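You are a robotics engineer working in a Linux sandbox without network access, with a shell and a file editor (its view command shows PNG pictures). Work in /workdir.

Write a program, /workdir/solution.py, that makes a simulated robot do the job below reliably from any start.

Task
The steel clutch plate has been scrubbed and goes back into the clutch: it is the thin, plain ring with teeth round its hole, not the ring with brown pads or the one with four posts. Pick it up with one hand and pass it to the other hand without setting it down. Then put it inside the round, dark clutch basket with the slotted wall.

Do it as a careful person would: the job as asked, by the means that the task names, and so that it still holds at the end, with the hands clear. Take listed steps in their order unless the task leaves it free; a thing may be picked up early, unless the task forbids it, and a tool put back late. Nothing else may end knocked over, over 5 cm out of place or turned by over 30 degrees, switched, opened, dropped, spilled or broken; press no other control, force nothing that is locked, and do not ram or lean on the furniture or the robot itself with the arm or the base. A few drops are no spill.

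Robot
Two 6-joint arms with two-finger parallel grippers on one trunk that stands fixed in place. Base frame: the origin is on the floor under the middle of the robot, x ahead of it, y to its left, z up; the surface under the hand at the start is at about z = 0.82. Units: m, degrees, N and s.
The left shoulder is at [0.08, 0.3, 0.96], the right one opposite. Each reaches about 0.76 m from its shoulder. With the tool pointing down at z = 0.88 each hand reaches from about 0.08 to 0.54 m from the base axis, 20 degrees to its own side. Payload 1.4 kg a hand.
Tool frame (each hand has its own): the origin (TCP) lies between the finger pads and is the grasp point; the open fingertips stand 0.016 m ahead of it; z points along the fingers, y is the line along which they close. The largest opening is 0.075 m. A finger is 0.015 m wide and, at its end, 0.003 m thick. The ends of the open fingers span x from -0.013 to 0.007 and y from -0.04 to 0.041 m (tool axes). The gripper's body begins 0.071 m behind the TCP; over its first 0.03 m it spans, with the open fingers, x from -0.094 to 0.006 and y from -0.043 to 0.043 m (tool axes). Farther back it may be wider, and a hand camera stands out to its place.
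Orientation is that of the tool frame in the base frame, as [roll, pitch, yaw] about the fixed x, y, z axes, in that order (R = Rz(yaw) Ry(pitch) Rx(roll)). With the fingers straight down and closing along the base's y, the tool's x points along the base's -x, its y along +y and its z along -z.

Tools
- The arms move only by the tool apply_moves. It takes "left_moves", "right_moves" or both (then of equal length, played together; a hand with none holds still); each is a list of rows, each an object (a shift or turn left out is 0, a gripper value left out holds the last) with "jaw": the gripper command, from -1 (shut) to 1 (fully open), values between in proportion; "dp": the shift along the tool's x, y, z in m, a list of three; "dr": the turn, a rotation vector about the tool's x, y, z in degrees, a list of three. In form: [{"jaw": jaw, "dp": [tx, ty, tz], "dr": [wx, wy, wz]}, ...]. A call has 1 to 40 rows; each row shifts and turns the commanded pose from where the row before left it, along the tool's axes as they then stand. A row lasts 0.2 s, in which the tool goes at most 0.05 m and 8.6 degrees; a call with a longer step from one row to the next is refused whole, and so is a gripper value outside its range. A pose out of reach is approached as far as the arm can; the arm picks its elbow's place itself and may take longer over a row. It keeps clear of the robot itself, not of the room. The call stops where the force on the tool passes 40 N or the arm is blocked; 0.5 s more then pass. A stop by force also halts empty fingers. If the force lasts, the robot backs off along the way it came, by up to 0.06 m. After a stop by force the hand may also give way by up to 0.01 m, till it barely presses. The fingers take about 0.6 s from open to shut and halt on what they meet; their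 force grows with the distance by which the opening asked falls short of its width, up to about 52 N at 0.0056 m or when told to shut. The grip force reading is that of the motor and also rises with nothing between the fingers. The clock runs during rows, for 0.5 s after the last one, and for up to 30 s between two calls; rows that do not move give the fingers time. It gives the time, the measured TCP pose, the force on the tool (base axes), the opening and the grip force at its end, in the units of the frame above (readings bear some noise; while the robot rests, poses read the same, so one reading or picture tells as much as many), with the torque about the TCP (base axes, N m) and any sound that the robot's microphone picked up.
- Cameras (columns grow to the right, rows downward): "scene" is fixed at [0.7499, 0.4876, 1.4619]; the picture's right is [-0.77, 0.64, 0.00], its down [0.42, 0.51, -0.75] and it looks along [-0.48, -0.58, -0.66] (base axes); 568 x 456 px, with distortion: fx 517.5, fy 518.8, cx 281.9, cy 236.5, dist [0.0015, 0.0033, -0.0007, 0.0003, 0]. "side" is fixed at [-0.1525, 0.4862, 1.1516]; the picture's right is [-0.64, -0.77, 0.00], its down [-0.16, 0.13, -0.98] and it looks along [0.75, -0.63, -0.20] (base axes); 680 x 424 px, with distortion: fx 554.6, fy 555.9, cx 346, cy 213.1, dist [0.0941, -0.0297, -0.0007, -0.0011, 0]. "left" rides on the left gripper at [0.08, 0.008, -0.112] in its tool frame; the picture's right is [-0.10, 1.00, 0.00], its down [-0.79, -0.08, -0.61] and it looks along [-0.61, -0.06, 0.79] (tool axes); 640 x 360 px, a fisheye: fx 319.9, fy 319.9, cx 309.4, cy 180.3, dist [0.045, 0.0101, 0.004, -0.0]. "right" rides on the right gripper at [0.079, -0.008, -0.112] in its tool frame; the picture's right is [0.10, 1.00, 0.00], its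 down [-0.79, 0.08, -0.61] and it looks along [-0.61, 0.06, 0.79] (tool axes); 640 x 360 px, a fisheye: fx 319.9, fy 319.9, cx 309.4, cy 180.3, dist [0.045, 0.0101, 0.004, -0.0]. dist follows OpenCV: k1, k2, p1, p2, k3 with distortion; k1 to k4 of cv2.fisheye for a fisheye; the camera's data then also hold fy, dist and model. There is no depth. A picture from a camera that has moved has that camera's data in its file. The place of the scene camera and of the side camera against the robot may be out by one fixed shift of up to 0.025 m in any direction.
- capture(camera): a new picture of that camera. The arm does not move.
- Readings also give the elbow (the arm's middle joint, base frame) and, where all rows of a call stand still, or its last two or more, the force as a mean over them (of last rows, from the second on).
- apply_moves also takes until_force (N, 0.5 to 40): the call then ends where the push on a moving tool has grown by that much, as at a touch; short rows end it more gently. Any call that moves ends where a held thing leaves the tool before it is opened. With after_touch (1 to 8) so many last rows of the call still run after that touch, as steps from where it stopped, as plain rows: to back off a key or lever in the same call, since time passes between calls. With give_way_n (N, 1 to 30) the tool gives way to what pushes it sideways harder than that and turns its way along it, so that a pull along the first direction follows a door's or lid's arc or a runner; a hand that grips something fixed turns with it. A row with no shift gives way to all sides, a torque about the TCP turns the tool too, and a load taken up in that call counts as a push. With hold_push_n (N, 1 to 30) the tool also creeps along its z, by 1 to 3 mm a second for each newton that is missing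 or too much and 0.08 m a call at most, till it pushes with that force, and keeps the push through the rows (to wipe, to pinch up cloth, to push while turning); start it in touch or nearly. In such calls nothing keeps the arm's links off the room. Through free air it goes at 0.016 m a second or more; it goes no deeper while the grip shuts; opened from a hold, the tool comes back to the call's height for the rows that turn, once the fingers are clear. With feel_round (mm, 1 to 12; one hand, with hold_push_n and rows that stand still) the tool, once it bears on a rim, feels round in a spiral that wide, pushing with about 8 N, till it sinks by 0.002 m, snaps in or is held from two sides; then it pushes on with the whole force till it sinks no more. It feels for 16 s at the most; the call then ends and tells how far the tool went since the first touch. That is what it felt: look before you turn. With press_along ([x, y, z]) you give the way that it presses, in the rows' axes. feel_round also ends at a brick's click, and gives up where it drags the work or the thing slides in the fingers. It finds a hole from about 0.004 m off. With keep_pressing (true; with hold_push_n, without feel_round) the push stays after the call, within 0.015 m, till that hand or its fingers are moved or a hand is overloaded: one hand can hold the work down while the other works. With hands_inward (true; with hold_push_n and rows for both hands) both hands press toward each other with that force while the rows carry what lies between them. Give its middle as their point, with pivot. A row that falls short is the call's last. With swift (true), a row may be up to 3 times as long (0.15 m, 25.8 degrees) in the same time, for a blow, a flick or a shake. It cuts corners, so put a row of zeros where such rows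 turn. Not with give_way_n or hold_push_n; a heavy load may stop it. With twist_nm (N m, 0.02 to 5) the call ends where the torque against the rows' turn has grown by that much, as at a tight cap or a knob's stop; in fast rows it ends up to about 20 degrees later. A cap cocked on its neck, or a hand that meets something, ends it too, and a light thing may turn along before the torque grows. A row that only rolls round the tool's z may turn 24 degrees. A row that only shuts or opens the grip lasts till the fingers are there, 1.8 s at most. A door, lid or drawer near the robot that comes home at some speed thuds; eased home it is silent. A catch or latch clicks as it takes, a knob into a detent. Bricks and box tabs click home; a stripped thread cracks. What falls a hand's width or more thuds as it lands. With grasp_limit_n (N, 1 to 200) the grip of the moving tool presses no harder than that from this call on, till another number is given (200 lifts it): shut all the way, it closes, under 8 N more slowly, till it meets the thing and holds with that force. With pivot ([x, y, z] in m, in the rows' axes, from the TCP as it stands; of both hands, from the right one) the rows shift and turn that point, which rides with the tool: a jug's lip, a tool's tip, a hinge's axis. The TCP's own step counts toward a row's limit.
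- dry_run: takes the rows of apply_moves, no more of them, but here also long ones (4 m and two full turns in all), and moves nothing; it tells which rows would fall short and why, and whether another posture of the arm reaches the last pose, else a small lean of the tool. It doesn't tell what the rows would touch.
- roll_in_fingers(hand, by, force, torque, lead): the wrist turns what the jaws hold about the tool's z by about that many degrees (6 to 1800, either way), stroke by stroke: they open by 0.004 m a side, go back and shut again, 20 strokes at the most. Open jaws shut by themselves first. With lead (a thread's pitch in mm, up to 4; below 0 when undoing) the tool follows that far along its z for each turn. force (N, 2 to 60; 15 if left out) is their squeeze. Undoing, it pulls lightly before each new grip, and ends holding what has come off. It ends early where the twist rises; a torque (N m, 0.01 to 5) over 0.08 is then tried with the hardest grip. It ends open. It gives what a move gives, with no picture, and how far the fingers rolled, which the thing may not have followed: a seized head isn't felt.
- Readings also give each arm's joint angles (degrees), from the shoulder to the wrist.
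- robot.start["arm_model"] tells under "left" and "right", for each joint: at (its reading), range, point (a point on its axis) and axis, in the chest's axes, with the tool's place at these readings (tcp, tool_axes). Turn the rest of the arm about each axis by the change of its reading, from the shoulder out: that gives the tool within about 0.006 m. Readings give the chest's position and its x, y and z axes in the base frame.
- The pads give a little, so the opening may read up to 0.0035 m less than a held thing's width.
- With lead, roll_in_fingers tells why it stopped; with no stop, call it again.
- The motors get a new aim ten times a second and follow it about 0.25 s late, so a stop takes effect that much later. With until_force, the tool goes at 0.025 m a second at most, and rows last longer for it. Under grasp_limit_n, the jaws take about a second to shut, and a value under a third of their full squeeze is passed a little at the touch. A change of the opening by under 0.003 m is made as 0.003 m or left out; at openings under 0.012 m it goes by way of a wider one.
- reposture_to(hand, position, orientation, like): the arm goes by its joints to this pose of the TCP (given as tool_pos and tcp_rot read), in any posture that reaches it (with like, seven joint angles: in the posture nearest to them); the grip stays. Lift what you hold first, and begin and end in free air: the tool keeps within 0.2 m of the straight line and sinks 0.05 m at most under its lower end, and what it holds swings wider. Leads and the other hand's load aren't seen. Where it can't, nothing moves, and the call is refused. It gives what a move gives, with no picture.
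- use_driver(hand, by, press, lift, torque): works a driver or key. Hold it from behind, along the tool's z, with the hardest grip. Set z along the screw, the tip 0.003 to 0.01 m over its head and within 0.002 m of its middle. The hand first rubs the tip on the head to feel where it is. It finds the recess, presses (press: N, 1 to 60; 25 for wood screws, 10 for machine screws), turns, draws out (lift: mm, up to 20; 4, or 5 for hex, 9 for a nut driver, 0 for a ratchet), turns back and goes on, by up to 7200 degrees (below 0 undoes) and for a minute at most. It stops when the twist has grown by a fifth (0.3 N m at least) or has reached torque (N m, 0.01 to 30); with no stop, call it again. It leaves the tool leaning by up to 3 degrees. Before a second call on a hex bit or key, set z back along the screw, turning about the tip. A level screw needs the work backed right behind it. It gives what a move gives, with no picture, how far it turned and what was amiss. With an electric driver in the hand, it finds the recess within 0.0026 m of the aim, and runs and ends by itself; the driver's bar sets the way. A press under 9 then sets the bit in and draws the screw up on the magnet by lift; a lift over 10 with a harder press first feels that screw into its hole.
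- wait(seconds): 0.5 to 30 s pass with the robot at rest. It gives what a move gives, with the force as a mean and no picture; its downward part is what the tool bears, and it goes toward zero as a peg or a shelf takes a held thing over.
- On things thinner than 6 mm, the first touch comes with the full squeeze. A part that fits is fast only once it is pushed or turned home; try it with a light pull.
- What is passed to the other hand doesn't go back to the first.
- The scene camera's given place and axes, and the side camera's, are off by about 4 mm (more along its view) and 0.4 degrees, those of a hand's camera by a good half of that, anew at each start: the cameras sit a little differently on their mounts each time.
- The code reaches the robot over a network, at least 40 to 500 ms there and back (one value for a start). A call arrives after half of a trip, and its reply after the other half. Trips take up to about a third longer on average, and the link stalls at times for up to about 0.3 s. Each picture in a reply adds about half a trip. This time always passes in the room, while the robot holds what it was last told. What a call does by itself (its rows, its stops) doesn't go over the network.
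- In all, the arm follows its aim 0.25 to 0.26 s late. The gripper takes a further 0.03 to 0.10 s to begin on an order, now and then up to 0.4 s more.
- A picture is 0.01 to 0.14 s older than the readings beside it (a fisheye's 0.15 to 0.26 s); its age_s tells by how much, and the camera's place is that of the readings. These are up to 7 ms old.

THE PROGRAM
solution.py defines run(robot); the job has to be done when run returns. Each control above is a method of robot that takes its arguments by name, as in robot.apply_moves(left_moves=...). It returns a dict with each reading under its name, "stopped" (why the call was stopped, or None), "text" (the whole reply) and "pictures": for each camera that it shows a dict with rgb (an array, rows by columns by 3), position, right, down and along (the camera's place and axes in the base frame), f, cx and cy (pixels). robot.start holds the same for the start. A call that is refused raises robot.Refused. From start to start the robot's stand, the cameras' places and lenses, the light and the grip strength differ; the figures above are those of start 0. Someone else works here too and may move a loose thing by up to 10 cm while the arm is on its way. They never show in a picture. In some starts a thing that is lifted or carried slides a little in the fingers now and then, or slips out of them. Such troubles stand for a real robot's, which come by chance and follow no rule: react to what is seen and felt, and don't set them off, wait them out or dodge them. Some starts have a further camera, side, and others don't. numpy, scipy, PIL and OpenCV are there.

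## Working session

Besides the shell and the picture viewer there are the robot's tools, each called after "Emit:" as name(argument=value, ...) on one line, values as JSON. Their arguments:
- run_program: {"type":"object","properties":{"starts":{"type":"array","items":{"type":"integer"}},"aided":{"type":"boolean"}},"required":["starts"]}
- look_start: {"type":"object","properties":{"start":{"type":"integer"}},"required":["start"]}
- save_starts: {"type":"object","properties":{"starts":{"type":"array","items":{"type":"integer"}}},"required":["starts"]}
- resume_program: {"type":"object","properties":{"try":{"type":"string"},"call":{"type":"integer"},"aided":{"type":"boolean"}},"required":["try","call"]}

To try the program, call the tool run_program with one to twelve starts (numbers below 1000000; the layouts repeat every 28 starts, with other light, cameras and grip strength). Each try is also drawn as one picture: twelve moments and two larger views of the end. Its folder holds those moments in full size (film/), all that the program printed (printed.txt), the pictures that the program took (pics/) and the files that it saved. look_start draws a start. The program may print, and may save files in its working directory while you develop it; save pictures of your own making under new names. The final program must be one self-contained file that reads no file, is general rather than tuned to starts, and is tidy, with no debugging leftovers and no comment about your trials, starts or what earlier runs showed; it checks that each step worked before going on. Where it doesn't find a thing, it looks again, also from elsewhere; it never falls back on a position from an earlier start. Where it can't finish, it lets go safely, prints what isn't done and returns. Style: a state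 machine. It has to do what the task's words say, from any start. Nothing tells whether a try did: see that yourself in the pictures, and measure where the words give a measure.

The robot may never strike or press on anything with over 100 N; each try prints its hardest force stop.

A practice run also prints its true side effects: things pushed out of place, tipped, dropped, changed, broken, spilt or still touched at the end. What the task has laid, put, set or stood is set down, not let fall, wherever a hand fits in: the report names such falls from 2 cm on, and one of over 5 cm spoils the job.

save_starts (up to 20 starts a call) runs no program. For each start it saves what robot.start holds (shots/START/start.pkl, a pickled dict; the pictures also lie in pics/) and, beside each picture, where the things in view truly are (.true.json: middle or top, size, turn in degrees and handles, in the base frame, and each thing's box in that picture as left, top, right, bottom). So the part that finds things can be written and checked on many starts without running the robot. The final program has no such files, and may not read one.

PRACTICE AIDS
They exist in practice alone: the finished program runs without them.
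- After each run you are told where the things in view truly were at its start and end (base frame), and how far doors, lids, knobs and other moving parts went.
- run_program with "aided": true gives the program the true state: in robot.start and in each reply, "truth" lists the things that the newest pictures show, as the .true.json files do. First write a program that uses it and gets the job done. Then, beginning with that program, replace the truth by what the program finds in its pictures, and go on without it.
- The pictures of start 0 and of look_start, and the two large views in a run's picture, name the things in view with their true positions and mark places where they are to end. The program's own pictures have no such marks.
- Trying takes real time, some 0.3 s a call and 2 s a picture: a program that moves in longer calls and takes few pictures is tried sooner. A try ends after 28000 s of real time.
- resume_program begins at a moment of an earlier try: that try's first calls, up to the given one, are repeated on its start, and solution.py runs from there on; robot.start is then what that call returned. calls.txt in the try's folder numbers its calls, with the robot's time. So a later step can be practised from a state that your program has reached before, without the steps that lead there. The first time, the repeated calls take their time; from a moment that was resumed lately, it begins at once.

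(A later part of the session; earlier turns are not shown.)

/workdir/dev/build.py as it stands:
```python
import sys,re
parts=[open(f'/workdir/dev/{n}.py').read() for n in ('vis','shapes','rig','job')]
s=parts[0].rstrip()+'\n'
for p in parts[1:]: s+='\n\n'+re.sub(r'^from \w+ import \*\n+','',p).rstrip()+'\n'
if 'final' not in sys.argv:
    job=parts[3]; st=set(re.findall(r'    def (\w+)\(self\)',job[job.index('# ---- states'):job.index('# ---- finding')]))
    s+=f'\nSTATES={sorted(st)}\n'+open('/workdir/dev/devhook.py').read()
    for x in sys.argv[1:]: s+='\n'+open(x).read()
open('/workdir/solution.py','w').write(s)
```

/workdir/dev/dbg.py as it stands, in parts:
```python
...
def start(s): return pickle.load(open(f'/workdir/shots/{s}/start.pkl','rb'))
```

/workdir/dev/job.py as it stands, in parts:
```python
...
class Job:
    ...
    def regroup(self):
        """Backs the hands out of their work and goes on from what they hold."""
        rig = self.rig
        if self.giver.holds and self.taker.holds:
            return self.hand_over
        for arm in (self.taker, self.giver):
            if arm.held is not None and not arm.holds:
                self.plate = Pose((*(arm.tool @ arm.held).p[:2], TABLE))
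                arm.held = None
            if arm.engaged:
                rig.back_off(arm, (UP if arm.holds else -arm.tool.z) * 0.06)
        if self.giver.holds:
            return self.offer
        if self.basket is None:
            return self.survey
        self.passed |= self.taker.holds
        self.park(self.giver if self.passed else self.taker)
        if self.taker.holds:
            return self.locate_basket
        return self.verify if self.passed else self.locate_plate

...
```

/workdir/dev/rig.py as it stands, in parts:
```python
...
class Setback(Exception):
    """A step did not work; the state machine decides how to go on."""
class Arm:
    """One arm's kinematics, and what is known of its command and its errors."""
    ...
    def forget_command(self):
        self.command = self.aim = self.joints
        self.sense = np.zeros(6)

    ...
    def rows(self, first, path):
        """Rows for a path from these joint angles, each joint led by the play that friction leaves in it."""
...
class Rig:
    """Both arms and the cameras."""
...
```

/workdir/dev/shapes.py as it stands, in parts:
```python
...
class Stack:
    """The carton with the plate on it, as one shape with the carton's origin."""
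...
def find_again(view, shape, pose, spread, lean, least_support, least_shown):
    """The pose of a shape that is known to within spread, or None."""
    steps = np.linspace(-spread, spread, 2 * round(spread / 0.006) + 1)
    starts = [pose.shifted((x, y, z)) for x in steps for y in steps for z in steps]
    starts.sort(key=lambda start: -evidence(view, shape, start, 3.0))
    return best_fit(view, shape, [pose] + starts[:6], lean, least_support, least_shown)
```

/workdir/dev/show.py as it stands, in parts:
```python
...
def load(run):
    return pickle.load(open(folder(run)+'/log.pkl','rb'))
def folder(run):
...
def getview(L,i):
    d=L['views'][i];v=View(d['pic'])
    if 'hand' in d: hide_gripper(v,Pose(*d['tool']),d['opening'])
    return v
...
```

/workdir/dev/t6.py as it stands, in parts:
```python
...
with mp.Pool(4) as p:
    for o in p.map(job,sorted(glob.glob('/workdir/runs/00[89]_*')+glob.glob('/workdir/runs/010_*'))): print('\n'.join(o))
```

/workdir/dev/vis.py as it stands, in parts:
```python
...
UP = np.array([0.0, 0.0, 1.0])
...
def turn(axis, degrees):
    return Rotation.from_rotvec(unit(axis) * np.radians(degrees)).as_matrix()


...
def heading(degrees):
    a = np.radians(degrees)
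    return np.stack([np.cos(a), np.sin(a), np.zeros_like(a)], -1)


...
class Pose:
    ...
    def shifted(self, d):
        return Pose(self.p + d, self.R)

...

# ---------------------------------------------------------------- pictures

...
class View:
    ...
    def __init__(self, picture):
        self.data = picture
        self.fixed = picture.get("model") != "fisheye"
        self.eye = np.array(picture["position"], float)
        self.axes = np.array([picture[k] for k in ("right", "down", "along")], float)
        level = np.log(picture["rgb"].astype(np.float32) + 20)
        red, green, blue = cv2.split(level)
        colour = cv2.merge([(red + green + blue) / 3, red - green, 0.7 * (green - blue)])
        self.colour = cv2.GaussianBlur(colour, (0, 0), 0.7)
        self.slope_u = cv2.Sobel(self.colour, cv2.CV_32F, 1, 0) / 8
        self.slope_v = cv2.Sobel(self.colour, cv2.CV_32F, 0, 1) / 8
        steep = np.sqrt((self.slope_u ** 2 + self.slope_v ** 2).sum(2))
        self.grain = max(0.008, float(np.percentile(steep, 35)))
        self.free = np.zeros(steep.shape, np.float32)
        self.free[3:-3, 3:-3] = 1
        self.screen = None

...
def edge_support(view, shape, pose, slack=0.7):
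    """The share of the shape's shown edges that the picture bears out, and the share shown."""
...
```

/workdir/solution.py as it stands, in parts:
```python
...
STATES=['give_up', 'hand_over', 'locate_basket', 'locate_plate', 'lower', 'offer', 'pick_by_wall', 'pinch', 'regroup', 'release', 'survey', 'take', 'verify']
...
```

```bash
cd /workdir/dev; python3 - <<'E'
s=open('job.py').read()
s=s.replace('''        rig = self.rig
        if self.giver.holds and self.taker.holds:
            return self.hand_over
''','''        rig = self.rig
        for arm in (self.taker, self.giver):
            if arm.shut:
                rig.play(arm, [{"jaw": -1}] * 2)
        if self.giver.holds and self.taker.holds:
            return self.hand_over
''')
open('job.py','w').write(s)
import pickle
d={}
for i in range(28):
    st=pickle.load(open(f'/workdir/shots/{i}/start.pkl','rb'))
    d[tuple(round(float(x),3) for x in st['pictures']['scene']['position'])]=i
open('exp_base.py','w').write('''
# ================= EXPERIMENT BASE
_IDS=%r
def start_id(robot):
    p=np.array(robot.start['pictures']['scene']['position'])
    return min(_IDS.items(),key=lambda kv:np.linalg.norm(p-kv[0]))[1]
CUR={'state':None,'done':False}
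for _n in STATES:
    def _mk3(f,n):
        @functools.wraps(f)
        def g(self,*a,**k):
            CUR['state']=n; CUR['job']=self; CUR['k']=0; return f(self,*a,**k)
        return g
    setattr(Job,_n,_mk3(getattr(Job,_n),_n))
def slip_in(table):
    """table: start -> (state, hand, nth long move, share)"""
    p0=Rig.play
    def play(self,arm,rows):
        sc=table.get(start_id(self.robot))
        if sc and not CUR['done'] and CUR['state']==sc[0] and arm.name==sc[1] and arm.held is not None and 'jaw' not in rows[0] and len(rows)>3:
            CUR['k']+=1
            if CUR['k']==sc[2]:
                CUR['done']=True
                n=max(1,int(len(rows)*sc[3])); p0(self,arm,rows[:n])
                p0(self,arm,[{'jaw':2*(arm.opening+.02)/.075-1}]*3+([{'dp':[0,0,-.03]}]*2 if arm.opening<.01 else [])+[{'jaw':-1}]*3)
                arm.forget_command(); raise Setback('TEST slip')
        return p0(self,arm,rows)
    Rig.play=play
'''%d)
print(len(d))
E
cat > exp_slip.py <<'E'
slip_in({0:('offer','left',1,1.0),1:('offer','left',1,.6),2:('locate_basket','right',1,.2),3:('lower','right',1,.1)})
E
python3 build.py exp_base.py exp_slip.py
```

```text
28
```

Emit:
run_program(starts=[0,1,2,3])

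```text
start 0: the program ran to its end; ended at 192 s after 109 calls; force stops 0; side effects: none; picture: runs/012_start0/film.png
truly, at the start (base frame, m): steel clutch plate middle [0.52, 0.2, 0.931], turned 0.0 degrees; clutch basket top [0.48, -0.15, 0.825], turned 0.0 degrees; brake cable box middle [0.52, 0.2, 0.875], turned 90.0 degrees; clutch basket middle [0.48, -0.15, 0.84], turned 0.0 degrees; friction disc middle [0.578, 0.341, 0.828], turned 26.0 degrees; friction disc middle [0.578, 0.343, 0.825], turned 13.0 degrees; friction disc middle [0.578, 0.345, 0.822], turned 0.0 degrees; wash tray middle [0.618, -0.255, 0.847], turned 90.0 degrees; green nylon brush middle [0.598, -0.082, 0.83], turned 0.0 degrees; sprocket cover middle [0.611, -0.543, 0.834], turned 88.0 degrees; yellow wire brush middle [0.593, -0.039, 0.83], turned -8.0 degrees; red rag middle [0.628, 0.57, 0.823], its own corners [[0.532, 0.436, 0.821], [0.75, 0.47, 0.821], [0.721, 0.704, 0.821], [0.498, 0.673, 0.821]], 99% lying open; clutch hub middle [0.718, 0.07, 0.837], turned 0.0 degrees
truly, at the end (base frame, m): steel clutch plate middle [0.482, -0.15, 0.826], turned 112.0 degrees; clutch basket top [0.482, -0.149, 0.825], turned 0.0 degrees; clutch basket middle [0.482, -0.149, 0.84], turned 0.0 degrees; green nylon brush middle [0.598, -0.082, 0.83], turned 0.0 degrees; wash tray middle [0.618, -0.255, 0.847], turned 90.0 degrees; yellow wire brush middle [0.593, -0.039, 0.83], turned -8.0 degrees; brake cable box middle [0.52, 0.2, 0.875], turned 90.0 degrees; friction disc middle [0.578, 0.341, 0.828], turned 26.0 degrees; friction disc middle [0.578, 0.343, 0.825], turned 13.0 degrees; friction disc middle [0.578, 0.345, 0.822], turned 0.0 degrees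; oil dish middle [0.778, -0.07, 0.838], turned 0.0 degrees; clutch hub middle [0.718, 0.07, 0.837], turned 0.0 degrees; sprocket cover middle [0.611, -0.543, 0.834], turned 88.0 degrees; red rag middle [0.628, 0.57, 0.823], its own corners [[0.532, 0.436, 0.821], [0.75, 0.47, 0.821], [0.721, 0.704, 0.821], [0.498, 0.673, 0.821]], 99% lying open; purple-label oil bottle middle [0.878, -0.19, 0.919], turned -90.0 degrees; red cap middle [0.878, -0.19, 1.01], turned -90.0 degrees
survey locate_plate pinch offer [Setback: TEST slip.] regroup locate_plate pick_by_wall [STOP stopped in row 13 (left hand): the held thing left the tool; the commanded pose is now the measured one []] [TEXT ['stopped in row 13 (left hand): the held thing left the tool; the commanded pose is now the measured one']] [Setback: the left arm stopped short: stopped in row 13 (left hand): the held thing left the tool; the commanded pose is now the measured one.] regroup locate_plate pick_by_wall offer take hand_over [STOP None ["left hand out of reach, approached as far as the arm can: row 1 (row 1: the arm can't take that pose from this posture; short by 0.0 m and] [TEXT ["left hand out of reach, approached as far as the arm can: row 1 (row 1: the arm can't take that pose from this posture; short by 0.0 m and 6.0 ] [Setback: the left arm stopped short: out of reach.] regroup locate_basket lower release verify [Done: the plate was passed from hand to hand and lies flat in the basket.]

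start 1: the program ran to its end; ended at 205 s after 93 calls; force stops 0; side effects: none; picture: runs/012_start1/film.png
truly, at the start (base frame, m): steel clutch plate middle [0.57, 0.2, 0.931], turned 0.0 degrees; clutch basket top [0.53, -0.15, 0.825], turned 0.0 degrees; brake cable box middle [0.57, 0.2, 0.875], turned 90.0 degrees; clutch basket middle [0.53, -0.15, 0.84], turned 0.0 degrees; friction disc middle [0.628, 0.341, 0.828], turned 26.0 degrees; friction disc middle [0.628, 0.343, 0.825], turned 13.0 degrees; friction disc middle [0.628, 0.345, 0.822], turned 0.0 degrees; wash tray middle [0.668, -0.255, 0.847], turned 90.0 degrees; green nylon brush middle [0.648, -0.082, 0.83], turned 0.0 degrees; sprocket cover middle [0.661, -0.543, 0.834], turned 88.0 degrees; yellow wire brush middle [0.643, -0.039, 0.83], turned -8.0 degrees; red rag middle [0.678, 0.57, 0.823], its own corners [[0.582, 0.436, 0.821], [0.8, 0.47, 0.821], [0.771, 0.704, 0.821], [0.548, 0.673, 0.821]], 99% lying open; clutch hub middle [0.768, 0.07, 0.837], turned 0.0 degrees
truly, at the end (base frame, m): steel clutch plate middle [0.53, -0.15, 0.826], turned 48.0 degrees; clutch basket top [0.531, -0.15, 0.825], turned 0.0 degrees; clutch basket middle [0.531, -0.15, 0.84], turned 0.0 degrees; wash tray middle [0.668, -0.255, 0.847], turned 90.0 degrees; green nylon brush middle [0.648, -0.082, 0.83], turned 0.0 degrees; yellow wire brush middle [0.643, -0.039, 0.83], turned -8.0 degrees; brake cable box middle [0.57, 0.2, 0.875], turned 90.0 degrees; friction disc middle [0.628, 0.341, 0.828], turned 26.0 degrees; friction disc middle [0.628, 0.343, 0.825], turned 13.0 degrees; friction disc middle [0.628, 0.345, 0.822], turned 0.0 degrees; oil dish middle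 [0.828, -0.07, 0.838], turned 0.0 degrees; clutch hub middle [0.768, 0.07, 0.837], turned 0.0 degrees; sprocket cover middle [0.661, -0.543, 0.834], turned 88.0 degrees; red cap middle [0.928, -0.19, 1.01], turned -90.0 degrees; purple-label oil bottle middle [0.928, -0.19, 0.919], turned -90.0 degrees
survey locate_plate pinch offer [Setback: TEST slip.] regroup locate_plate pick_by_wall offer take hand_over locate_basket lower release verify [Done: the plate was passed from hand to hand and lies flat in the basket.]

start 2: the program ran to its end; ended at 180 s after 91 calls; force stops 0; side effects: none; picture: runs/012_start2/film.png
truly, at the start (base frame, m): steel clutch plate middle [0.52, 0.25, 0.931], turned 0.0 degrees; clutch basket top [0.48, -0.1, 0.825], turned 0.0 degrees; brake cable box middle [0.52, 0.25, 0.875], turned 90.0 degrees; friction disc middle [0.578, 0.391, 0.828], turned 26.0 degrees; friction disc middle [0.578, 0.393, 0.825], turned 13.0 degrees; friction disc middle [0.578, 0.395, 0.822], turned 0.0 degrees; clutch basket middle [0.48, -0.1, 0.84], turned 0.0 degrees; wash tray middle [0.618, -0.205, 0.847], turned 90.0 degrees; sprocket cover middle [0.611, -0.493, 0.834], turned 88.0 degrees; green nylon brush middle [0.598, -0.032, 0.83], turned 0.0 degrees; yellow wire brush middle [0.593, 0.011, 0.83], turned -8.0 degrees; clutch hub middle [0.718, 0.12, 0.837], turned 0.0 degrees; red rag middle [0.628, 0.62, 0.823], its own corners [[0.532, 0.486, 0.821], [0.75, 0.52, 0.821], [0.721, 0.754, 0.821], [0.498, 0.723, 0.821]], 99% lying open; clutch bolt middle [0.839, 0.275, 0.828], turned -12.0 degrees; clutch bolt middle [0.839, 0.245, 0.828], turned 8.0 degrees
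truly, at the end (base frame, m): steel clutch plate middle [0.479, -0.1, 0.826], turned 92.0 degrees; clutch basket top [0.48, -0.1, 0.825], turned 0.0 degrees; clutch basket middle [0.48, -0.1, 0.84], turned 0.0 degrees; wash tray middle [0.618, -0.205, 0.847], turned 90.0 degrees; green nylon brush middle [0.598, -0.032, 0.83], turned 0.0 degrees; brake cable box middle [0.52, 0.25, 0.875], turned 90.0 degrees; yellow wire brush middle [0.593, 0.011, 0.83], turned -8.0 degrees; friction disc middle [0.578, 0.391, 0.828], turned 26.0 degrees; friction disc middle [0.578, 0.393, 0.825], turned 13.0 degrees; friction disc middle [0.578, 0.395, 0.822], turned 0.0 degrees; oil dish middle [0.778, -0.02, 0.838], turned 0.0 degrees; clutch hub middle [0.718, 0.12, 0.837], turned 0.0 degrees; sprocket cover middle [0.611, -0.493, 0.834], turned 88.0 degrees; purple-label oil bottle middle [0.878, -0.14, 0.919], turned -90.0 degrees; red cap middle [0.878, -0.14, 1.01], turned -90.0 degrees
survey locate_plate pinch offer take hand_over locate_basket [Setback: TEST slip.] regroup verify locate_plate pick_by_wall locate_basket lower release verify [Done: the plate was passed from hand to hand and lies flat in the basket.]

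start 3: the program ran to its end; ended at 155 s after 109 calls; force stops 0; side effects: none; picture: runs/012_start3/film.png
truly, at the start (base frame, m): steel clutch plate middle [0.52, 0.2, 0.931], turned 0.0 degrees; clutch basket top [0.48, -0.15, 0.825], turned 0.0 degrees; brake cable box middle [0.52, 0.2, 0.875], turned 90.0 degrees; clutch basket middle [0.48, -0.15, 0.84], turned 0.0 degrees; friction disc middle [0.578, 0.341, 0.828], turned 26.0 degrees; friction disc middle [0.578, 0.343, 0.825], turned 13.0 degrees; friction disc middle [0.578, 0.345, 0.822], turned 0.0 degrees; wash tray middle [0.618, -0.255, 0.847], turned 90.0 degrees; right workbench drawer middle [0.521, -0.277, 0.678], slid to 0.0 (shut 0.0, open 0.545); left workbench drawer middle [0.521, 0.418, 0.678], slid to 0.0 (shut 0.0, open 0.545); green nylon brush middle [0.598, -0.082, 0.83], turned 0.0 degrees; sprocket cover middle [0.611, -0.543, 0.834], turned 88.0 degrees; yellow wire brush middle [0.593, -0.039, 0.83], turned -8.0 degrees; red rag middle [0.628, 0.57, 0.823], its own corners [[0.532, 0.436, 0.821], [0.75, 0.47, 0.821], [0.721, 0.704, 0.821], [0.498, 0.673, 0.821]], 99% lying open; clutch hub middle [0.718, 0.07, 0.837], turned 0.0 degrees; oil dish middle [0.778, -0.07, 0.838], turned 0.0 degrees
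truly, at the end (base frame, m): steel clutch plate middle [0.478, -0.15, 0.826], turned 176.0 degrees; clutch basket top [0.48, -0.15, 0.825], turned 0.0 degrees; clutch basket middle [0.48, -0.15, 0.84], turned 0.0 degrees; wash tray middle [0.618, -0.255, 0.847], turned 90.0 degrees; green nylon brush middle [0.598, -0.082, 0.83], turned 0.0 degrees; brake cable box middle [0.52, 0.2, 0.875], turned 90.0 degrees; yellow wire brush middle [0.593, -0.039, 0.83], turned -8.0 degrees; friction disc middle [0.578, 0.341, 0.828], turned 26.0 degrees; friction disc middle [0.578, 0.343, 0.825], turned 13.0 degrees; friction disc middle [0.578, 0.345, 0.822], turned 0.0 degrees; right workbench drawer middle [0.521, -0.277, 0.678], slid to 0.0 (shut 0.0, open 0.545); oil dish middle [0.778, -0.07, 0.838], turned 0.0 degrees; clutch hub middle [0.718, 0.07, 0.837], turned 0.0 degrees; left workbench drawer middle [0.521, 0.418, 0.678], slid to 0.0 (shut 0.0, open 0.545); sprocket cover middle [0.611, -0.543, 0.834], turned 88.0 degrees; red rag middle [0.628, 0.57, 0.823], its own corners [[0.532, 0.436, 0.821], [0.75, 0.47, 0.821], [0.721, 0.704, 0.821], [0.498, 0.673, 0.821]], 99% lying open
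truly, parts that move: right workbench drawer slides from 0 (shut) to 545 (open) mm: 0 at the start, 0 to 0 on the way, 0 at the end; left workbench drawer slides from 0 (shut) to 545 (open) mm: 0 at the start, 0 to 0 on the way, 0 at the end
survey locate_plate pinch offer take hand_over locate_basket lower [TEXT ['heard: thud']] [Setback: TEST slip.] regroup verify locate_plate pick_by_wall locate_basket lower release verify [Done: the plate was passed from hand to hand and lies flat in the basket.]
```

```bash
cd /workdir; sed -n '/TEST/,/== lower/p' runs/012_start0/trace.txt | cut -c1-210; for s in 1 2 3; do echo; sed -n '/TEST/,/== \(offer\|locate_basket\)/p' runs/012_start$s/trace.txt | cut -c1-170; done
```

```text
Setback: TEST slip.
== regroup
#21 t40.3 l n2 [344.  92. 969.]  F[ 2. -2. -0.] w0.0 g38.8 JAW
#22 t42.9 r n9 [ 343. -300. 1011.] err [ 2.7 -0.4  1.6] 0.8 F[4. 1. 2.] w0.075 g0.1
== locate_plate
#23 t49.1 l n28 [351.  94. 952.] err [-2.  -0.1 -3. ] 0.6 F[-0.  1. -1.] w0.0 g38.3
  v5 Plate [395.9  55.3 815.9] lean 5.4 sup [0.89 0.9 ] teeth 0.33 clut 0.00 intool [-34.   -4.4 143.8] n [-0.2   0.08 -0.98]
== pick_by_wall
#26 t51.6 l n2 [352.  94. 951.]  F[-1.  1. -0.] w0.0497 g0.0 JAW
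#27 t54.3 l n10 [363.  46. 906.] err [ 0.5 -0.2  2.5] 0.6 F[ 1. -1.  1.] w0.0497 g0.1
  v6 Plate [393.6  59.5 812.6] lean 7.7 sup [0.9 0.9] teeth 0.46 clut 0.00 intool [-9.6 40.3 89.9] n [ 0.02  0.04 -1.  ]
#30 t56.7 l n5 [369.  39. 857.] err [1.  0.4 0.8] 0.6 F[0. 0. 2.] w0.0497 g0.1
  v7 Plate [397.5  63.6 812.8] lean 6.7 sup [0.89 0.88] teeth 0.40 clut 0.00 intool [ 1.  43.2 39.4] n [-0.   -0.01 -1.  ]
#33 t59.2 l n5 [370.  41. 838.] err [ 0.2  0.8 -1.6] 0.2 F[ 1. -1.  2.] w0.0497 g0.0
#34 t60.1 l n2 [368.  41. 839.] err [-1.5  0.9 -1.2] 0.6 F[-2.  2. -1.] w0.0497 g0.1
#35 t61.1 l n2 [368.  40. 839.] err [-1.3 -0.2 -1.2] 0.2 F[-0.  1. -2.] w0.0497 g0.0
  v8 Plate [398.1  62.8 812.7] lean 5.2 sup [0.9  0.86] teeth 0.19 clut 0.00 intool [-1.8 40.  21.8] n [ 0.01 -0.03 -1.  ]
#38 t63.4 l n4 [370.  38. 836.] err [ 1.1 -0.2 12.3] 0.5 F[ 5. -2.  7.] w0.0497 g0.1
#39 t64.9 l n4 [369.  37. 836.]  F[0. 1. 5.] w0.0302 g52.0 JAW
  STOP stopped in row 13 (left hand): the held thing left the tool; the commanded pose is now the measured one []
  TEXT ['stopped in row 13 (left hand): the held thing left the tool; the commanded pose is now the measured one']
#40 t68.5 l n13 [368.  38. 882.] err [-1.  -0.3 -1.8] 0.5 F[-0.  1.  0.] w0.0 g39.4
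Setback: the left arm stopped short: stopped in row 13 (left hand): the held thing left the tool; the commanded pose is now the measured one.
== regroup
#41 t69.4 l n2 [368.  38. 882.]  F[ 0. -1. -0.] w0.0 g39.3 JAW
#42 t71.2 l n6 [371.  43. 941.] err [-0.7  0.  -1. ] 0.4 F[-2.  1. -2.] w0.0 g39.9
#43 t72.6 r n3 [ 342. -299. 1010.] err [1.3 0.7 1. ] 0.6 F[ 2. -0.  1.] w0.075 g0.1
== locate_plate
#44 t74.8 l n7 [363.  87. 955.] err [ 0.4 -0.4  0.8] 0.6 F[ 3. -2.  2.] w0.0 g39.9
  v9 Plate [448.6  12.3 816.5] lean 5.1 sup [0.84 0.76] teeth 0.51 clut 0.00 intool [-87.1 -11.1 156.5] n [-0.15  0.09 -0.99]
== pick_by_wall
#47 t77.3 l n2 [364.  88. 956.]  F[ 2. -2. -0.] w0.0497 g0.1 JAW
#48 t80.8 l n13 [407.  20. 898.] err [-1.9 -0.4 -2.9] 0.8 F[ 8. -7.  1.] w0.0497 g0.1
  v10 Plate [446.2  13.9 813.9] lean 6.0 sup [0.87 0.9 ] teeth 0.57 clut 0.00 intool [-13.   40.3  83. ] n [ 0.01  0.01 -1.  ]
#51 t83.2 l n5 [412.   5. 859.] err [0.9 0.6 3.9] 0.4 F[-4.  4.  0.] w0.0497 g0.1
  v11 Plate [447.5  16.  813.1] lean 5.3 sup [0.86 0.9 ] teeth 0.19 clut 0.00 intool [ 1.8 40.  43.8] n [-0.01  0.   -1.  ]
#54 t85.7 l n5 [413.   3. 841.] err [ 1.3 -1.2  2.8] 0.8 F[-0. -0.  2.] w0.0497 g0.2
#55 t86.7 l n2 [411.   5. 838.] err [-0.6  0.5 -0.5] 0.2 F[-4.  4.  1.] w0.0497 g0.1
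  v12 Plate [448.7  18.1 813.2] lean 4.7 sup [0.87 0.87] teeth 0.28 clut 0.00 intool [ 0.9 41.3 22.1] n [-0.01 -0.   -1.  ]
#58 t89.0 l n4 [412.   5. 837.] err [-0.8 -0.  13.3] 0.4 F[-5.  5.  7.] w0.0497 g0.0
#59 t90.5 l n4 [408.   4. 837.]  F[ 1. -2.  7.] w0.0296 g51.9 JAW
#60 t93.7 l n13 [410.   3. 882.] err [-2.5 -2.7 -1.8] 0.5 F[-3.  4. -2.] w0.0296 g52.3
  v13 Plate [441.4  12.8 858.5] lean 5.3 sup [0.89 0.79] teeth 0.52 clut 0.00 intool [ 0.1 34.6 21.1] n [ 0.01 -0.01 -1.  ]
== offer
#64 t108.8 l n59 [444.  44. 975.] err [11.2  2.1 15. ] 5.0 F[-0. -0.  4.] w0.0294 g51.9
== take
#65 t110.0 r n2 [ 341. -299. 1010.]  F[-1.  1.  0.] w0.054 g0.0 JAW
#66 t118.3 r n38 [ 490.  -72. 1014.] err [ 4.9  0.5 -1.1] 0.5 F[-1. -0.  0.] w0.054 g0.0
  v14 Plate [479.1  35.1 983.1] lean 93.8 sup [0.96 0.9 ] teeth 0.31 clut 0.70 intool [  5.   32.5 106.4] n [ 0.04  0.05 -1.  ]
#69 t121.0 r n6 [ 499.   -3. 1012.] err [-2.3 -0.9 -1. ] 0.6 F[-6. -2.  2.] w0.054 g0.1
  v15 Plate [483.5  34.  980.6] lean 93.8 sup [0.97 0.88] teeth 0.47 clut 0.58 intool [ 3.7 36.8 34.9] n [ 0.01 -0.   -1.  ]
#72 t123.8 r n7 [ 506.   25. 1013.] err [-0.1 -0.4  0.5] 0.2 F[-4. -2.  1.] w0.054 g0.1
  v16 Plate [484.2  33.  980.3] lean 92.9 sup [0.95 0.83] teeth 0.22 clut 0.21 intool [-2.  39.4  6.1] n [-0.01 -0.01 -1.  ]
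#75 t126.3 r n4 [ 507.   25. 1012.]  F[-3. -2. -0.] w0.0333 g51.7 JAW
== hand_over
  STOP None ["left hand out of reach, approached as far as the arm can: row 1 (row 1: the arm can't take that pose from this posture; short by 0.0 m and 6.0 degrees)"]
  TEXT ["left hand out of reach, approached as far as the arm can: row 1 (row 1: the arm can't take that pose from this posture; short by 0.0 m and 6.0 degrees)"]
#76 t128.2 l n3 [444.  44. 976.]  F[0. 0. 0.] w0.0503 g0.0 JAW
Setback: the left arm stopped short: out of reach.
== regroup
#77 t129.1 r n2 [ 506.   25. 1007.]  F[-2. -1. -1.] w0.031 g51.7 JAW
#78 t130.9 r n6 [ 505.   26. 1034.] err [ -0.8   0.3 -38.8] 6.7 F[ 1.  0. -7.] w0.0307 g50.3
#80 t141.2 l n45 [323. 304. 988.] err [-17.1   3.8 -20.8] 3.1 F[ 3. -1.  2.] w0.0503 g0.1
== locate_basket
#82 t153.8 r n56 [422. -81. 954.] err [5.2 1.1 5.1] 1.8 F[-3. -3. -3.] w0.0297 g44.8
  v17 Basket [ 487.4 -158.6  815.7] lean 0.7 sup [0.72 1.  ] plate-in-basket [-73.4 116.2 133.4] tilt 10.8
== lower

Setback: TEST slip.
== regroup
#24 t50.0 l n2 [ 423.  168. 1010.]  F[ 3. -1. -2.] w0.0 g37.4 JAW
#25 t53.3 r n10 [ 343. -299. 1011.] err [2.4 0.5 1.6] 0.5 F[5. 2. 2.] w0.0749 g0.0
== locate_plate
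#26 t61.5 l n36 [430. 168. 956.] err [-0.5  1.1  1.2] 0.7 F[ 7. -3.  2.] w0.0 g37.0
  v6 Plate [474.8  13.1 823.8] lean 4.4 sup [0.77 1.  ] teeth 0.65 clut 0.02 intool [ -69.6 -130.9  146.2] n [-0.18  0.08 -0.98]
== pick_by_wall
#29 t65.6 l n2 [430. 168. 956.]  F[ 1. -1. -1.] w0.0499 g0.0 JAW
#30 t72.2 l n27 [445.  46. 906.] err [ 0.2 -0.4 -0.1] 0.4 F[ 3. -5.  2.] w0.0499 g0.1
  v7 Plate [472.   15.8 814.3] lean 6.7 sup [0.83 0.91] teeth 0.56 clut 0.00 intool [-12.9  35.2  92.7] n [ 0.04  0.01 -1.  ]
#33 t75.8 l n5 [439.  32. 854.] err [ 2.4 -0.8  0.9] 0.1 F[-2.  0.  2.] w0.0499 g0.0
  v8 Plate [471.6  17.  815.6] lean 5.1 sup [0.8  0.89] teeth 0.32 clut 0.03 intool [ 1.1 35.9 38.6] n [-0.03  0.01 -1.  ]
#36 t79.2 l n4 [433.  34. 837.] err [-2.6  1.6 -1.7] 0.6 F[-4.  4. -0.] w0.0499 g0.0
#37 t80.7 l n2 [438.  32. 840.] err [ 2.4 -0.4  0.6] 0.5 F[ 3. -2.  1.] w0.0499 g0.1
#38 t82.0 l n2 [435.  33. 839.] err [-0.8  1.1 -0. ] 0.3 F[-8.  5. -0.] w0.0499 g0.1
  v9 Plate [472.4  17.8 815.5] lean 4.3 sup [0.8  0.87] teeth 0.21 clut 0.00 intool [ 1.4 41.2 23. ] n [-0.02  0.01 -1.  ]
#41 t85.5 l n4 [435.  33. 837.] err [-0.7  1.2 11.8] 0.4 F[-8.  8.  4.] w0.0497 g0.1
#42 t87.4 l n4 [439.  31. 837.]  F[-3.  3.  4.] w0.0283 g51.1 JAW
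#43 t90.9 l n13 [434.  33. 877.] err [-1.9  1.4 -7.6] 1.1 F[-3.  3. -3.] w0.0283 g51.0
  v10 Plate [467.8  18.1 854.7] lean 5.9 sup [0.83 0.79] teeth 0.64 clut 0.00 intool [-1.2 37.5 21.2] n [ 0.03  0.   -1.  ]
== offer

Setback: TEST slip.
== regroup
#36 t74.1 r n2 [425. -17. 981.]  F[-2. -0. -0.] w0.0 g38.5 JAW
#37 t75.8 l n3 [ 342.  300. 1010.] err [1.3 0.5 0.7] 0.4 F[-1.  0. -3.] w0.0301 g0.2
== verify
#38 t78.6 r n8 [ 446. -123.  949.] err [ 0.2  1.8 -1.1] 0.3 F[-3. -2. -0.] w0.0 g39.1
  v8 Basket [ 484.2 -108.4  816.6] lean 0.4 sup [0.61 0.88] 
  v8 teeth-in-basket (0.19, 3, 4)
#41 t82.9 r n3 [ 446. -126.  951.] err [-1.1 -1.  -0.2] 0.2 F[1. 1. 2.] w0.0 g38.1
  v9 Basket [ 485.2 -107.8  817. ] lean 0.2 sup [0.62 0.88] 
  v9 teeth-in-basket (0.13, 4, 1)
== locate_plate
#44 t88.2 r n8 [382.  -8. 956.] err [0.2 0.9 1.1] 0.3 F[-8. -7. -4.] w0.0 g38.7
  v10 Plate [419.7  19.5 812.3] lean 2.1 sup [0.77 0.97] teeth 0.47 clut 0.01 intool [-21.2  -4.8 149.2] n [-0.18  0.04 -0.98]
== pick_by_wall
#47 t92.4 r n2 [382.  -8. 956.]  F[-3. -3. -2.] w0.0499 g0.0 JAW
#48 t99.6 r n29 [412. -20. 897.] err [ 1.3 -1.1 -0.7] 0.5 F[4. 3. 0.] w0.0499 g0.2
  v11 Plate [417.2  12.6 816.1] lean 1.7 sup [0.9 0.9] teeth 0.79 clut 0.00 intool [-15.7 -32.1  79.2] n [ 0.01 -0.   -1.  ]
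#51 t103.0 r n4 [397. -19. 856.] err [-0.5  1.1 -0. ] 0.3 F[2. 0. 1.] w0.0499 g0.0
  v12 Plate [416.1  12.4 815.7] lean 1.6 sup [0.87 0.89] teeth 0.61 clut 0.00 intool [  0.4 -37.8  39.3] n [ 0.01 -0.   -1.  ]
#54 t106.6 r n5 [397. -21. 843.] err [ 0.3 -0.7  3.1] 0.3 F[1. 3. 2.] w0.0499 g0.0
#55 t108.0 r n2 [396. -21. 839.] err [-0.3  0.  -0.8] 0.2 F[-2. -2.  1.] w0.0499 g0.1
  v13 Plate [417.4  11.5 815.3] lean 1.7 sup [0.86 0.87] teeth 0.62 clut 0.00 intool [  2.1 -39.   22.7] n [-0. -0. -1.]
#58 t111.4 r n4 [398. -21. 832.] err [0.2 1.1 7.7] 0.4 F[-2. -3.  4.] w0.0499 g0.8
#59 t113.3 r n4 [398. -22. 832.]  F[-3. -2.  4.] w0.0291 g52.8 JAW
#60 t116.8 r n13 [397. -24. 877.] err [-1.1 -2.5 -7.4] 1.5 F[-0.  1. -4.] w0.0291 g52.9
  v14 Plate [413.6   8.8 857.6] lean 2.5 sup [0.86 0.79] teeth 0.48 clut 0.01 intool [ -2.1 -38.3  17.5] n [-0.01  0.01 -1.  ]
== locate_basket

Setback: TEST slip.
== regroup
#54 t79.2 r n2 [413. -80. 951.]  F[-4. -1. -1.] w0.0 g43.1 JAW
#55 t80.5 l n3 [ 341.  300. 1009.] err [-0.   0.2 -0.4] 0.2 F[1. 0. 2.] w0.0301 g0.0
== verify
#56 t82.5 r n6 [ 441. -169.  952.] err [ 1.7 -1.4 -1.7] 0.6 F[2. 2. 0.] w0.0 g43.4
  v14 Basket [ 483.3 -152.8  820.1] lean 0.5 sup [0.7  0.86] 
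  v14 teeth-in-basket (0.12, -3, 2)
#59 t85.3 r n3 [ 441. -166.  954.] err [-1.5  0.5 -0.2] 0.4 F[ 1. -0. -1.] w0.0 g43.4
  v15 Basket [ 481.6 -150.1  819.4] lean 0.3 sup [0.68 0.89] 
  v15 teeth-in-basket (0.14, 4, 4)
== locate_plate
#62 t89.0 r n8 [373. -68. 956.] err [1.1 0.1 0.9] 0.6 F[9. 4. 2.] w0.0 g43.5
  v16 Plate [404.6 -40.6 818.5] lean 3.0 sup [0.85 0.97] teeth 0.24 clut 0.00 intool [-16.8   2.7 142.1] n [-0.22 -0.04 -0.98]
== pick_by_wall
#65 t91.6 r n2 [372. -68. 955.]  F[-1. -1. -1.] w0.0502 g0.1 JAW
#66 t94.3 r n10 [367. -42. 906.] err [-0.2  0.6  2. ] 0.3 F[-2. -1.  1.] w0.0502 g0.1
  v17 Plate [401.6 -42.2 819.4] lean 2.8 sup [0.88 0.9 ] teeth 0.37 clut 0.00 intool [-11.4 -37.7  85.4] n [ 0.01  0.   -1.  ]
#69 t96.9 r n5 [369. -30. 862.] err [2.5 0.  2. ] 0.1 F[ 1. -2.  1.] w0.0502 g0.0
  v18 Plate [402.3 -41.1 818.4] lean 4.6 sup [0.89 0.89] teeth 0.07 clut 0.00 intool [ -0.3 -37.2  42.1] n [-0.   -0.03 -1.  ]
#72 t99.5 r n5 [366. -30. 842.] err [-1.4 -1.3 -2.3] 0.2 F[-1. -2.  1.] w0.0502 g0.0
#73 t100.5 r n2 [367. -28. 844.] err [-0.2  0.1 -0.4] 0.2 F[-6. -5. -2.] w0.0502 g0.0
  v19 Plate [403.  -41.7 818.6] lean 3.3 sup [0.84 0.87] teeth 0.38 clut 0.00 intool [  0.7 -40.1  22.1] n [-0.02  0.03 -1.  ]
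#76 t102.8 r n4 [368. -28. 836.] err [1.4 0.8 7.7] 0.4 F[-1. -1.  4.] w0.0502 g0.1
#77 t104.4 r n4 [371. -27. 836.]  F[-0.  0.  4.] w0.0283 g57.1 JAW
#78 t107.6 r n13 [367. -29. 883.] err [ 0.1 -0.9 -5.8] 0.8 F[ 1.  0. -3.] w0.0283 g56.7
  v20 Plate [403.9 -44.2 865. ] lean 3.5 sup [0.9  0.81] teeth 0.56 clut 0.01 intool [  1.  -40.8  15.8] n [-0.02  0.02 -1.  ]
== locate_basket
```

View /workdir/runs/012_start0/film.png

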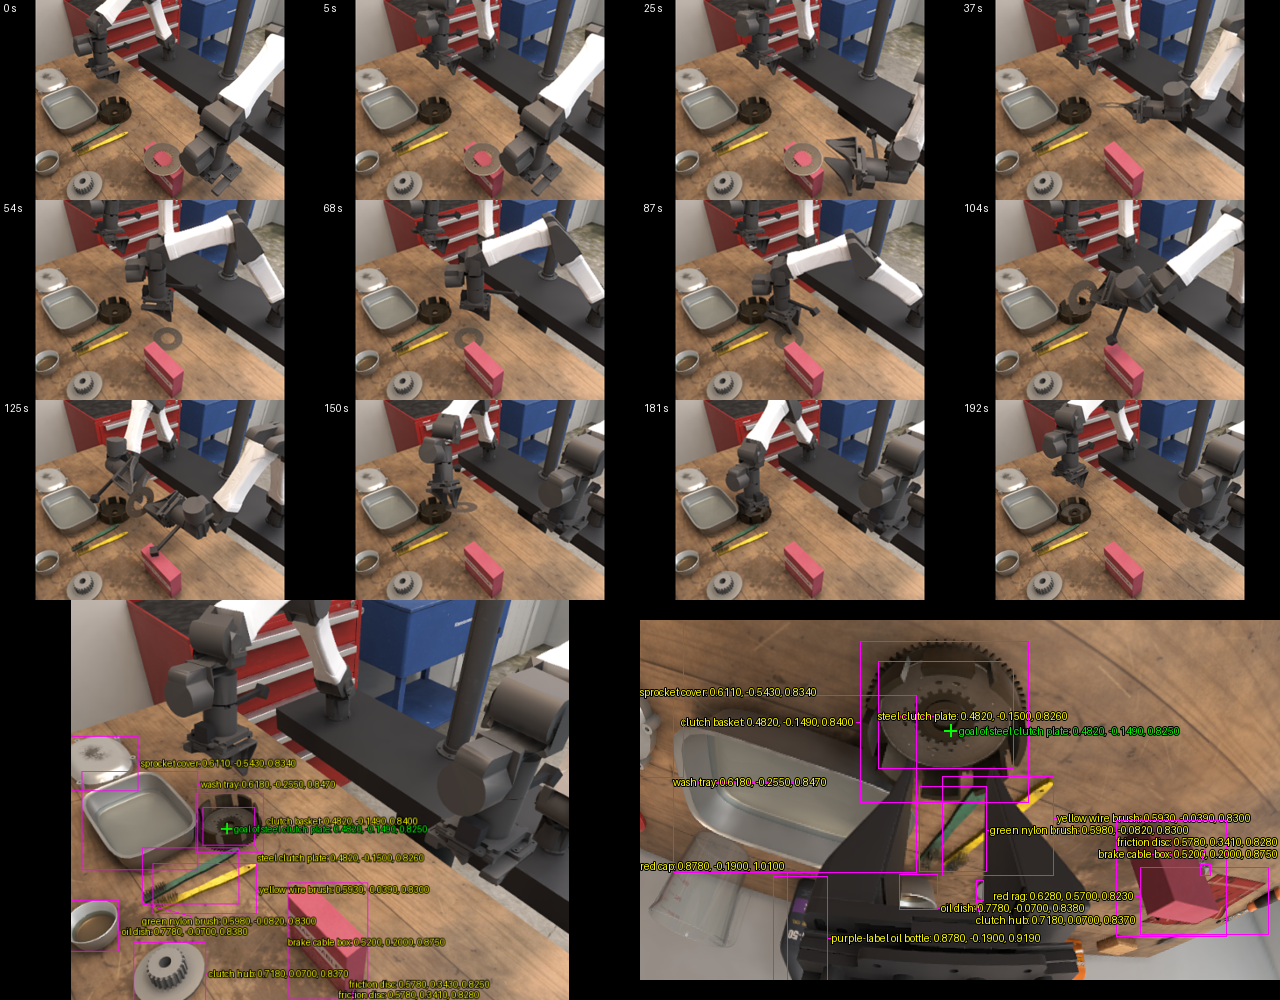

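```bash
cd /workdir; cat > /tmp/j.py <<'E'
import sys; sys.path.insert(0,'/workdir/dev')
from show import *
L=load(sys.argv[1]); a,b=float(sys.argv[2]),float(sys.argv[3])
for m in L['moves']:
    if a<=m[5]<=b: print(m[5],m[0][0],'got',m[2].round(1),'cmd',m[3].round(1))
st=start(0);A=Arm('left',st);print(A.low,A.high)
E
python3 /tmp/j.py 12:0 90 155; sed -n '/TEST/,$p' runs/012_start1/trace.txt | sed -n '/== offer/,/== lower/p' | cut -c1-170;  python3 /tmp/j.py 12:1 90 155; cat runs/012_start0/calls.txt | sed -n '62,66p' | cut -c1-400
```

```text
90.5 l got [ 43.1  53.3  59.4  63.9  90.6 -27. ] cmd [ 43.   55.5  60.3  61.4  91.4 -27.4]
93.7 l got [ 43.1  52.8  49.9  73.7  90.7 -27.1] cmd [ 43.   52.9  49.2  74.1  91.4 -27.4]
108.8 l got [ 15.4  21.6 133.3 -56.3  17.8 -79.1] cmd [ 15.4  23.2 134.1 -54.5  17.  -78. ]
110.0 r got [ 0.6  7.1 89.6 78.2 90.8  0.2] cmd [ 0.2  6.6 89.8 78.6 90.7 -0.2]
118.3 r got [  9.1  23.1 117.9 -44.5   9.5 -61.8] cmd [  9.1  22.6 118.8 -43.2   9.  -62.9]
121.0 r got [ 17.9  31.6 112.7 -62.   18.1 -47.3] cmd [ 18.   31.7 112.8 -62.2  18.4 -47.3]
123.8 r got [ 20.9  34.6 107.9 -60.4  20.6 -47.6] cmd [ 21.   34.7 107.8 -60.   20.8 -48.2]
126.3 r got [ 20.9  34.9 107.6 -60.4  20.5 -48.5] cmd [ 21.   34.7 107.8 -60.   20.8 -48.2]
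128.2 l got [ 15.4  21.4 133.4 -56.1  17.8 -79.7] cmd [ 15.4  21.4 133.4 -56.1  17.8 -79.7]
129.1 r got [ 20.9  35.2 107.7 -59.7  20.4 -48.3] cmd [ 21.   34.7 107.8 -60.   20.8 -48.2]
130.9 r got [ 21.   29.9 104.2 -44.5  20.2 -48.5] cmd [ 21.   26.7 103.2 -48.3  20.8 -48.2]
141.2 l got [  1.2  -4.3 106.   65.3  93.4   1. ] cmd [  1.3  -3.4 100.5  69.3  93.7   1.5]
153.8 r got [30.2 39.4 56.7 77.1 90.5 11.3] cmd [30.5 38.8 56.9 77.3 90.8 11.7]
[-148.  -88.    2.  -88.    2. -118.] [173. 118. 175.  88. 178. 118.]
== offer
#47 t106.1 l n52 [434.  41. 960.] err [2.3 0.2 3.3] 0.7 F[ 1. -0.  2.] w0.0283 g50.8
== take
#48 t107.6 r n2 [ 341. -300. 1010.]  F[2. 1. 1.] w0.0541 g0.1 JAW
#49 t116.2 r n38 [ 484.  -72. 1012.] err [-1.  -0.5 -2.3] 0.2 F[-0. -1.  1.] w0.0541 g0.1
  v11 Plate [480.5  29.4 978.9] lean 93.5 sup [0.91 0.83] teeth 0.33 clut 0.52 intool [ 13.1  31.  101.9] n [-0.01  0.08 -1.  ]
#52 t120.0 r n6 [ 500.   -8. 1008.] err [-1.3  0.9 -1.1] 0.6 F[-4. -2.  2.] w0.0541 g0.1
  v12 Plate [481.   29.1 976.6] lean 95.3 sup [0.93 0.87] teeth 0.37 clut 0.32 intool [-0.5 39.  33.9] n [ 0.04  0.02 -1.  ]
#55 t123.9 r n6 [ 503.   17. 1008.] err [ 0.3 -1.4 -0.2] 0.1 F[-4. -2.  2.] w0.0541 g0.0
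  v13 Plate [480.6  29.9 976. ] lean 95.7 sup [0.91 0.84] teeth 0.25 clut 0.16 intool [-3.4 40.1  9.2] n [ 0.  0. -1.]
#58 t127.9 r n4 [ 502.   18. 1007.]  F[-2. -1.  1.] w0.0289 g50.9 JAW
== hand_over
#59 t129.6 l n3 [435.  42. 962.]  F[0. 0. 0.] w0.0504 g0.1 JAW
#60 t131.5 l n5 [433.  97. 964.] err [2.5 0.8 6. ] 1.6 F[ 5. -2. -3.] w0.0504 g0.1
#62 t141.8 l n42 [ 351.  300. 1007.] err [11.  -0.4 -2.4] 3.9 F[ 4. -1. -1.] w0.0504 g0.2
== locate_basket
#64 t155.7 r n59 [446. -87. 944.] err [ 0.6 -1.9 -2.9] 0.9 F[4. 3. 1.] w0.0289 g50.8
  v14 Basket [ 533.7 -155.6  819.9] lean 0.9 sup [0.62 0.99] plate-in-basket [-94.7 107.2 115.9] tilt 16.9
== lower
90.9 l got [ 40.4  49.1  57.9  72.4  89.3 -69.7] cmd [ 40.6  48.5  56.8  73.1  88.6 -69.5]
106.1 l got [ 15.9  23.8 135.  -61.8  17.2 -70.3] cmd [ 15.9  24.6 135.4 -63.9  16.9 -69.7]
107.6 r got [ 1.4  4.2 92.6 74.8 92.7  1.4] cmd [ 1.2  3.6 93.1 74.6 92.9  1.3]
116.2 r got [  9.1  20.7 117.9 -33.2   9.6 -73.5] cmd [  9.3  21.2 117.9 -33.    9.1 -73.9]
120.0 r got [ 17.9  29.1 115.1 -56.2  20.8 -56. ] cmd [ 18.   29.7 114.7 -56.7  21.  -55.8]
123.9 r got [ 20.6  33.6 111.5 -62.5  22.4 -51.2] cmd [ 20.9  34.1 111.  -62.9  22.8 -51.2]
127.9 r got [ 20.7  33.5 111.6 -62.3  22.2 -51.1] cmd [ 20.9  34.1 111.  -62.9  22.8 -51.2]
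129.6 l got [ 15.8  23.8 135.  -62.2  17.4 -70.8] cmd [ 15.9  24.6 135.4 -63.9  16.9 -69.7]
131.5 l got [  6.7  20.  137.2 -53.4   8.  -78.9] cmd [  6.7  20.1 137.8 -56.3   7.8 -76.3]
141.8 l got [ 0.5 -1.4 99.3 65.4 91.6  3. ] cmd [ 0.8 -0.8 98.4 66.1 91.7  3.6]
[-148.  -88.    2.  -88.    2. -118.] [173. 118. 175.  88. 178. 118.]
62 94.5 s capture
63 104.5 s apply_moves
64 108.8 s apply_moves
65 110.0 s apply_moves
66 118.3 s apply_moves
```

```bash
cd /workdir/dev; cat > t8.py <<'E'
# false accepts of the trackers when the belief is off
from show import *
import multiprocessing as mp
def job(d):
    rng=np.random.default_rng(abs(hash(d))%1000)
    L=pickle.load(open(d+'/log.pkl','rb'));out=[]
    bs=[f for f in L['fits'] if f[2]=='Basket' and f[4] is not None and f[5][-1]==0.15][:3]
    ss=[f for f in L['fits'] if f[2]=='Stack'][:2]
    for k,f in enumerate(bs+ss):
        if f[3] is None: continue
        v=getview(L,f[0]);v.screen=None if f[4] is None else Pose(*f[4]);t=Pose(*f[3])
        shape=Stack(Pose(),Pose(*L['stack'])) if f[2]=='Stack' else Basket
        spread=[.012,.006,.006,.024,.006][k]
        for dist in (.015,.025,.04,.06,.09):
            g=t.shifted(heading(rng.uniform(0,360))*dist)@Pose(R=turn(UP,rng.uniform(-15,15)))
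            r=find_again(v,shape,g,spread,*f[5][2:])
            e=None if r is None else np.linalg.norm(r.p-t.p)
            out.append((f[2],k,dist,e,None if r is None else edge_support(v,shape,r),d[-11:],edge_support(v,shape,t)))
    return out
with mp.Pool(2) as p: R=sum(p.map(job,sorted(glob.glob('/workdir/runs/011_*')+glob.glob('/workdir/runs/010_*'))),[])
for k in range(5):
    for dist in (.015,.025,.04,.06,.09):
        X=[r for r in R if r[1]==k and r[2]==dist]
        print(X[0][0],k,dist,'none',sum(r[3] is None for r in X),'ok',sum(r[3] is not None and r[3]<.004 for r in X),'bad',[(round(r[3]*1000),round(r[4][0],2),round(r[4][1],2)) for r in X if r[3] is not None and r[3]>=.004])
    print('  true support',np.percentile([r[6][0] for r in R if r[1]==k],[0,10,50]),'shown',np.percentile([r[6][1] for r in R if r[1]==k],[0,10,50]))
E
time python3 t8.py
```

```text
Basket 0 0.015 none 4 ok 13 bad [(5, 0.6, 0.38)]
Basket 0 0.025 none 14 ok 2 bad [(4, 0.63, 0.44), (11, 0.52, 0.42)]
Basket 0 0.04 none 18 ok 0 bad []
Basket 0 0.06 none 18 ok 0 bad []
Basket 0 0.09 none 18 ok 0 bad []
  true support [0.645  0.6908 0.7403] shown [0.3314 0.3725 0.4294]
Basket 1 0.015 none 10 ok 4 bad [(19, 0.55, 0.3), (13, 0.56, 0.44), (8, 0.56, 0.3), (16, 0.55, 0.35)]
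Basket 1 0.025 none 17 ok 0 bad [(11, 0.56, 0.36)]
Basket 1 0.04 none 18 ok 0 bad []
Basket 1 0.06 none 18 ok 0 bad []
Basket 1 0.09 none 18 ok 0 bad []
  true support [0.6662 0.672  0.7489] shown [0.1399 0.375  0.4284]
Basket 2 0.015 none 6 ok 1 bad [(16, 0.72, 0.34), (7, 0.52, 0.44), (9, 0.54, 0.45), (9, 0.54, 0.54), (16, 0.57, 0.32), (9, 0.61, 0.5), (9, 0.61, 0.44), (9, 0.66, 0.44), (16, 0.64, 0.34), (16, 0.56, 0.3)]
Basket 2 0.025 none 15 ok 0 bad [(16, 0.56, 0.43), (9, 0.6, 0.43)]
Basket 2 0.04 none 17 ok 0 bad []
Basket 2 0.06 none 17 ok 0 bad []
Basket 2 0.09 none 17 ok 0 bad []
  true support [0.7029 0.7358 0.7558] shown [0.5    0.5043 0.5212]
Stack 3 0.015 none 0 ok 18 bad []
Stack 3 0.025 none 0 ok 18 bad []
Stack 3 0.04 none 3 ok 14 bad [(4, 0.74, 0.81)]
Stack 3 0.06 none 15 ok 1 bad [(21, 0.64, 0.76), (45, 0.63, 0.72)]
Stack 3 0.09 none 18 ok 0 bad []
  true support [0.822  0.8256 0.8725] shown [0.7551 0.7586 0.7934]
Stack 4 0.015 none 1 ok 16 bad [(8, 0.7, 0.94)]
Stack 4 0.025 none 2 ok 6 bad [(25, 0.74, 0.79), (17, 0.6, 0.92), (24, 0.63, 0.93), (20, 0.68, 0.91), (20, 0.6, 0.93), (10, 0.66, 0.73), (8, 0.67, 0.91), (11, 0.6, 0.9), (5, 0.6, 0.93), (25, 0.72, 0.83)]
Stack 4 0.04 none 9 ok 1 bad [(29, 0.72, 0.79), (19, 0.64, 0.92), (31, 0.59, 0.92), (17, 0.63, 0.86), (26, 0.66, 0.91), (47, 0.64, 0.87), (37, 0.6, 0.92), (22, 0.6, 0.93)]
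Stack 4 0.06 none 17 ok 0 bad [(85, 0.65, 0.85)]
Stack 4 0.09 none 18 ok 0 bad []
  true support [0.7119 0.7501 0.8045] shown [0.5752 0.8638 0.925 ]
real	0m50.595s
user	1m39.186s
sys	0m0.337s
```

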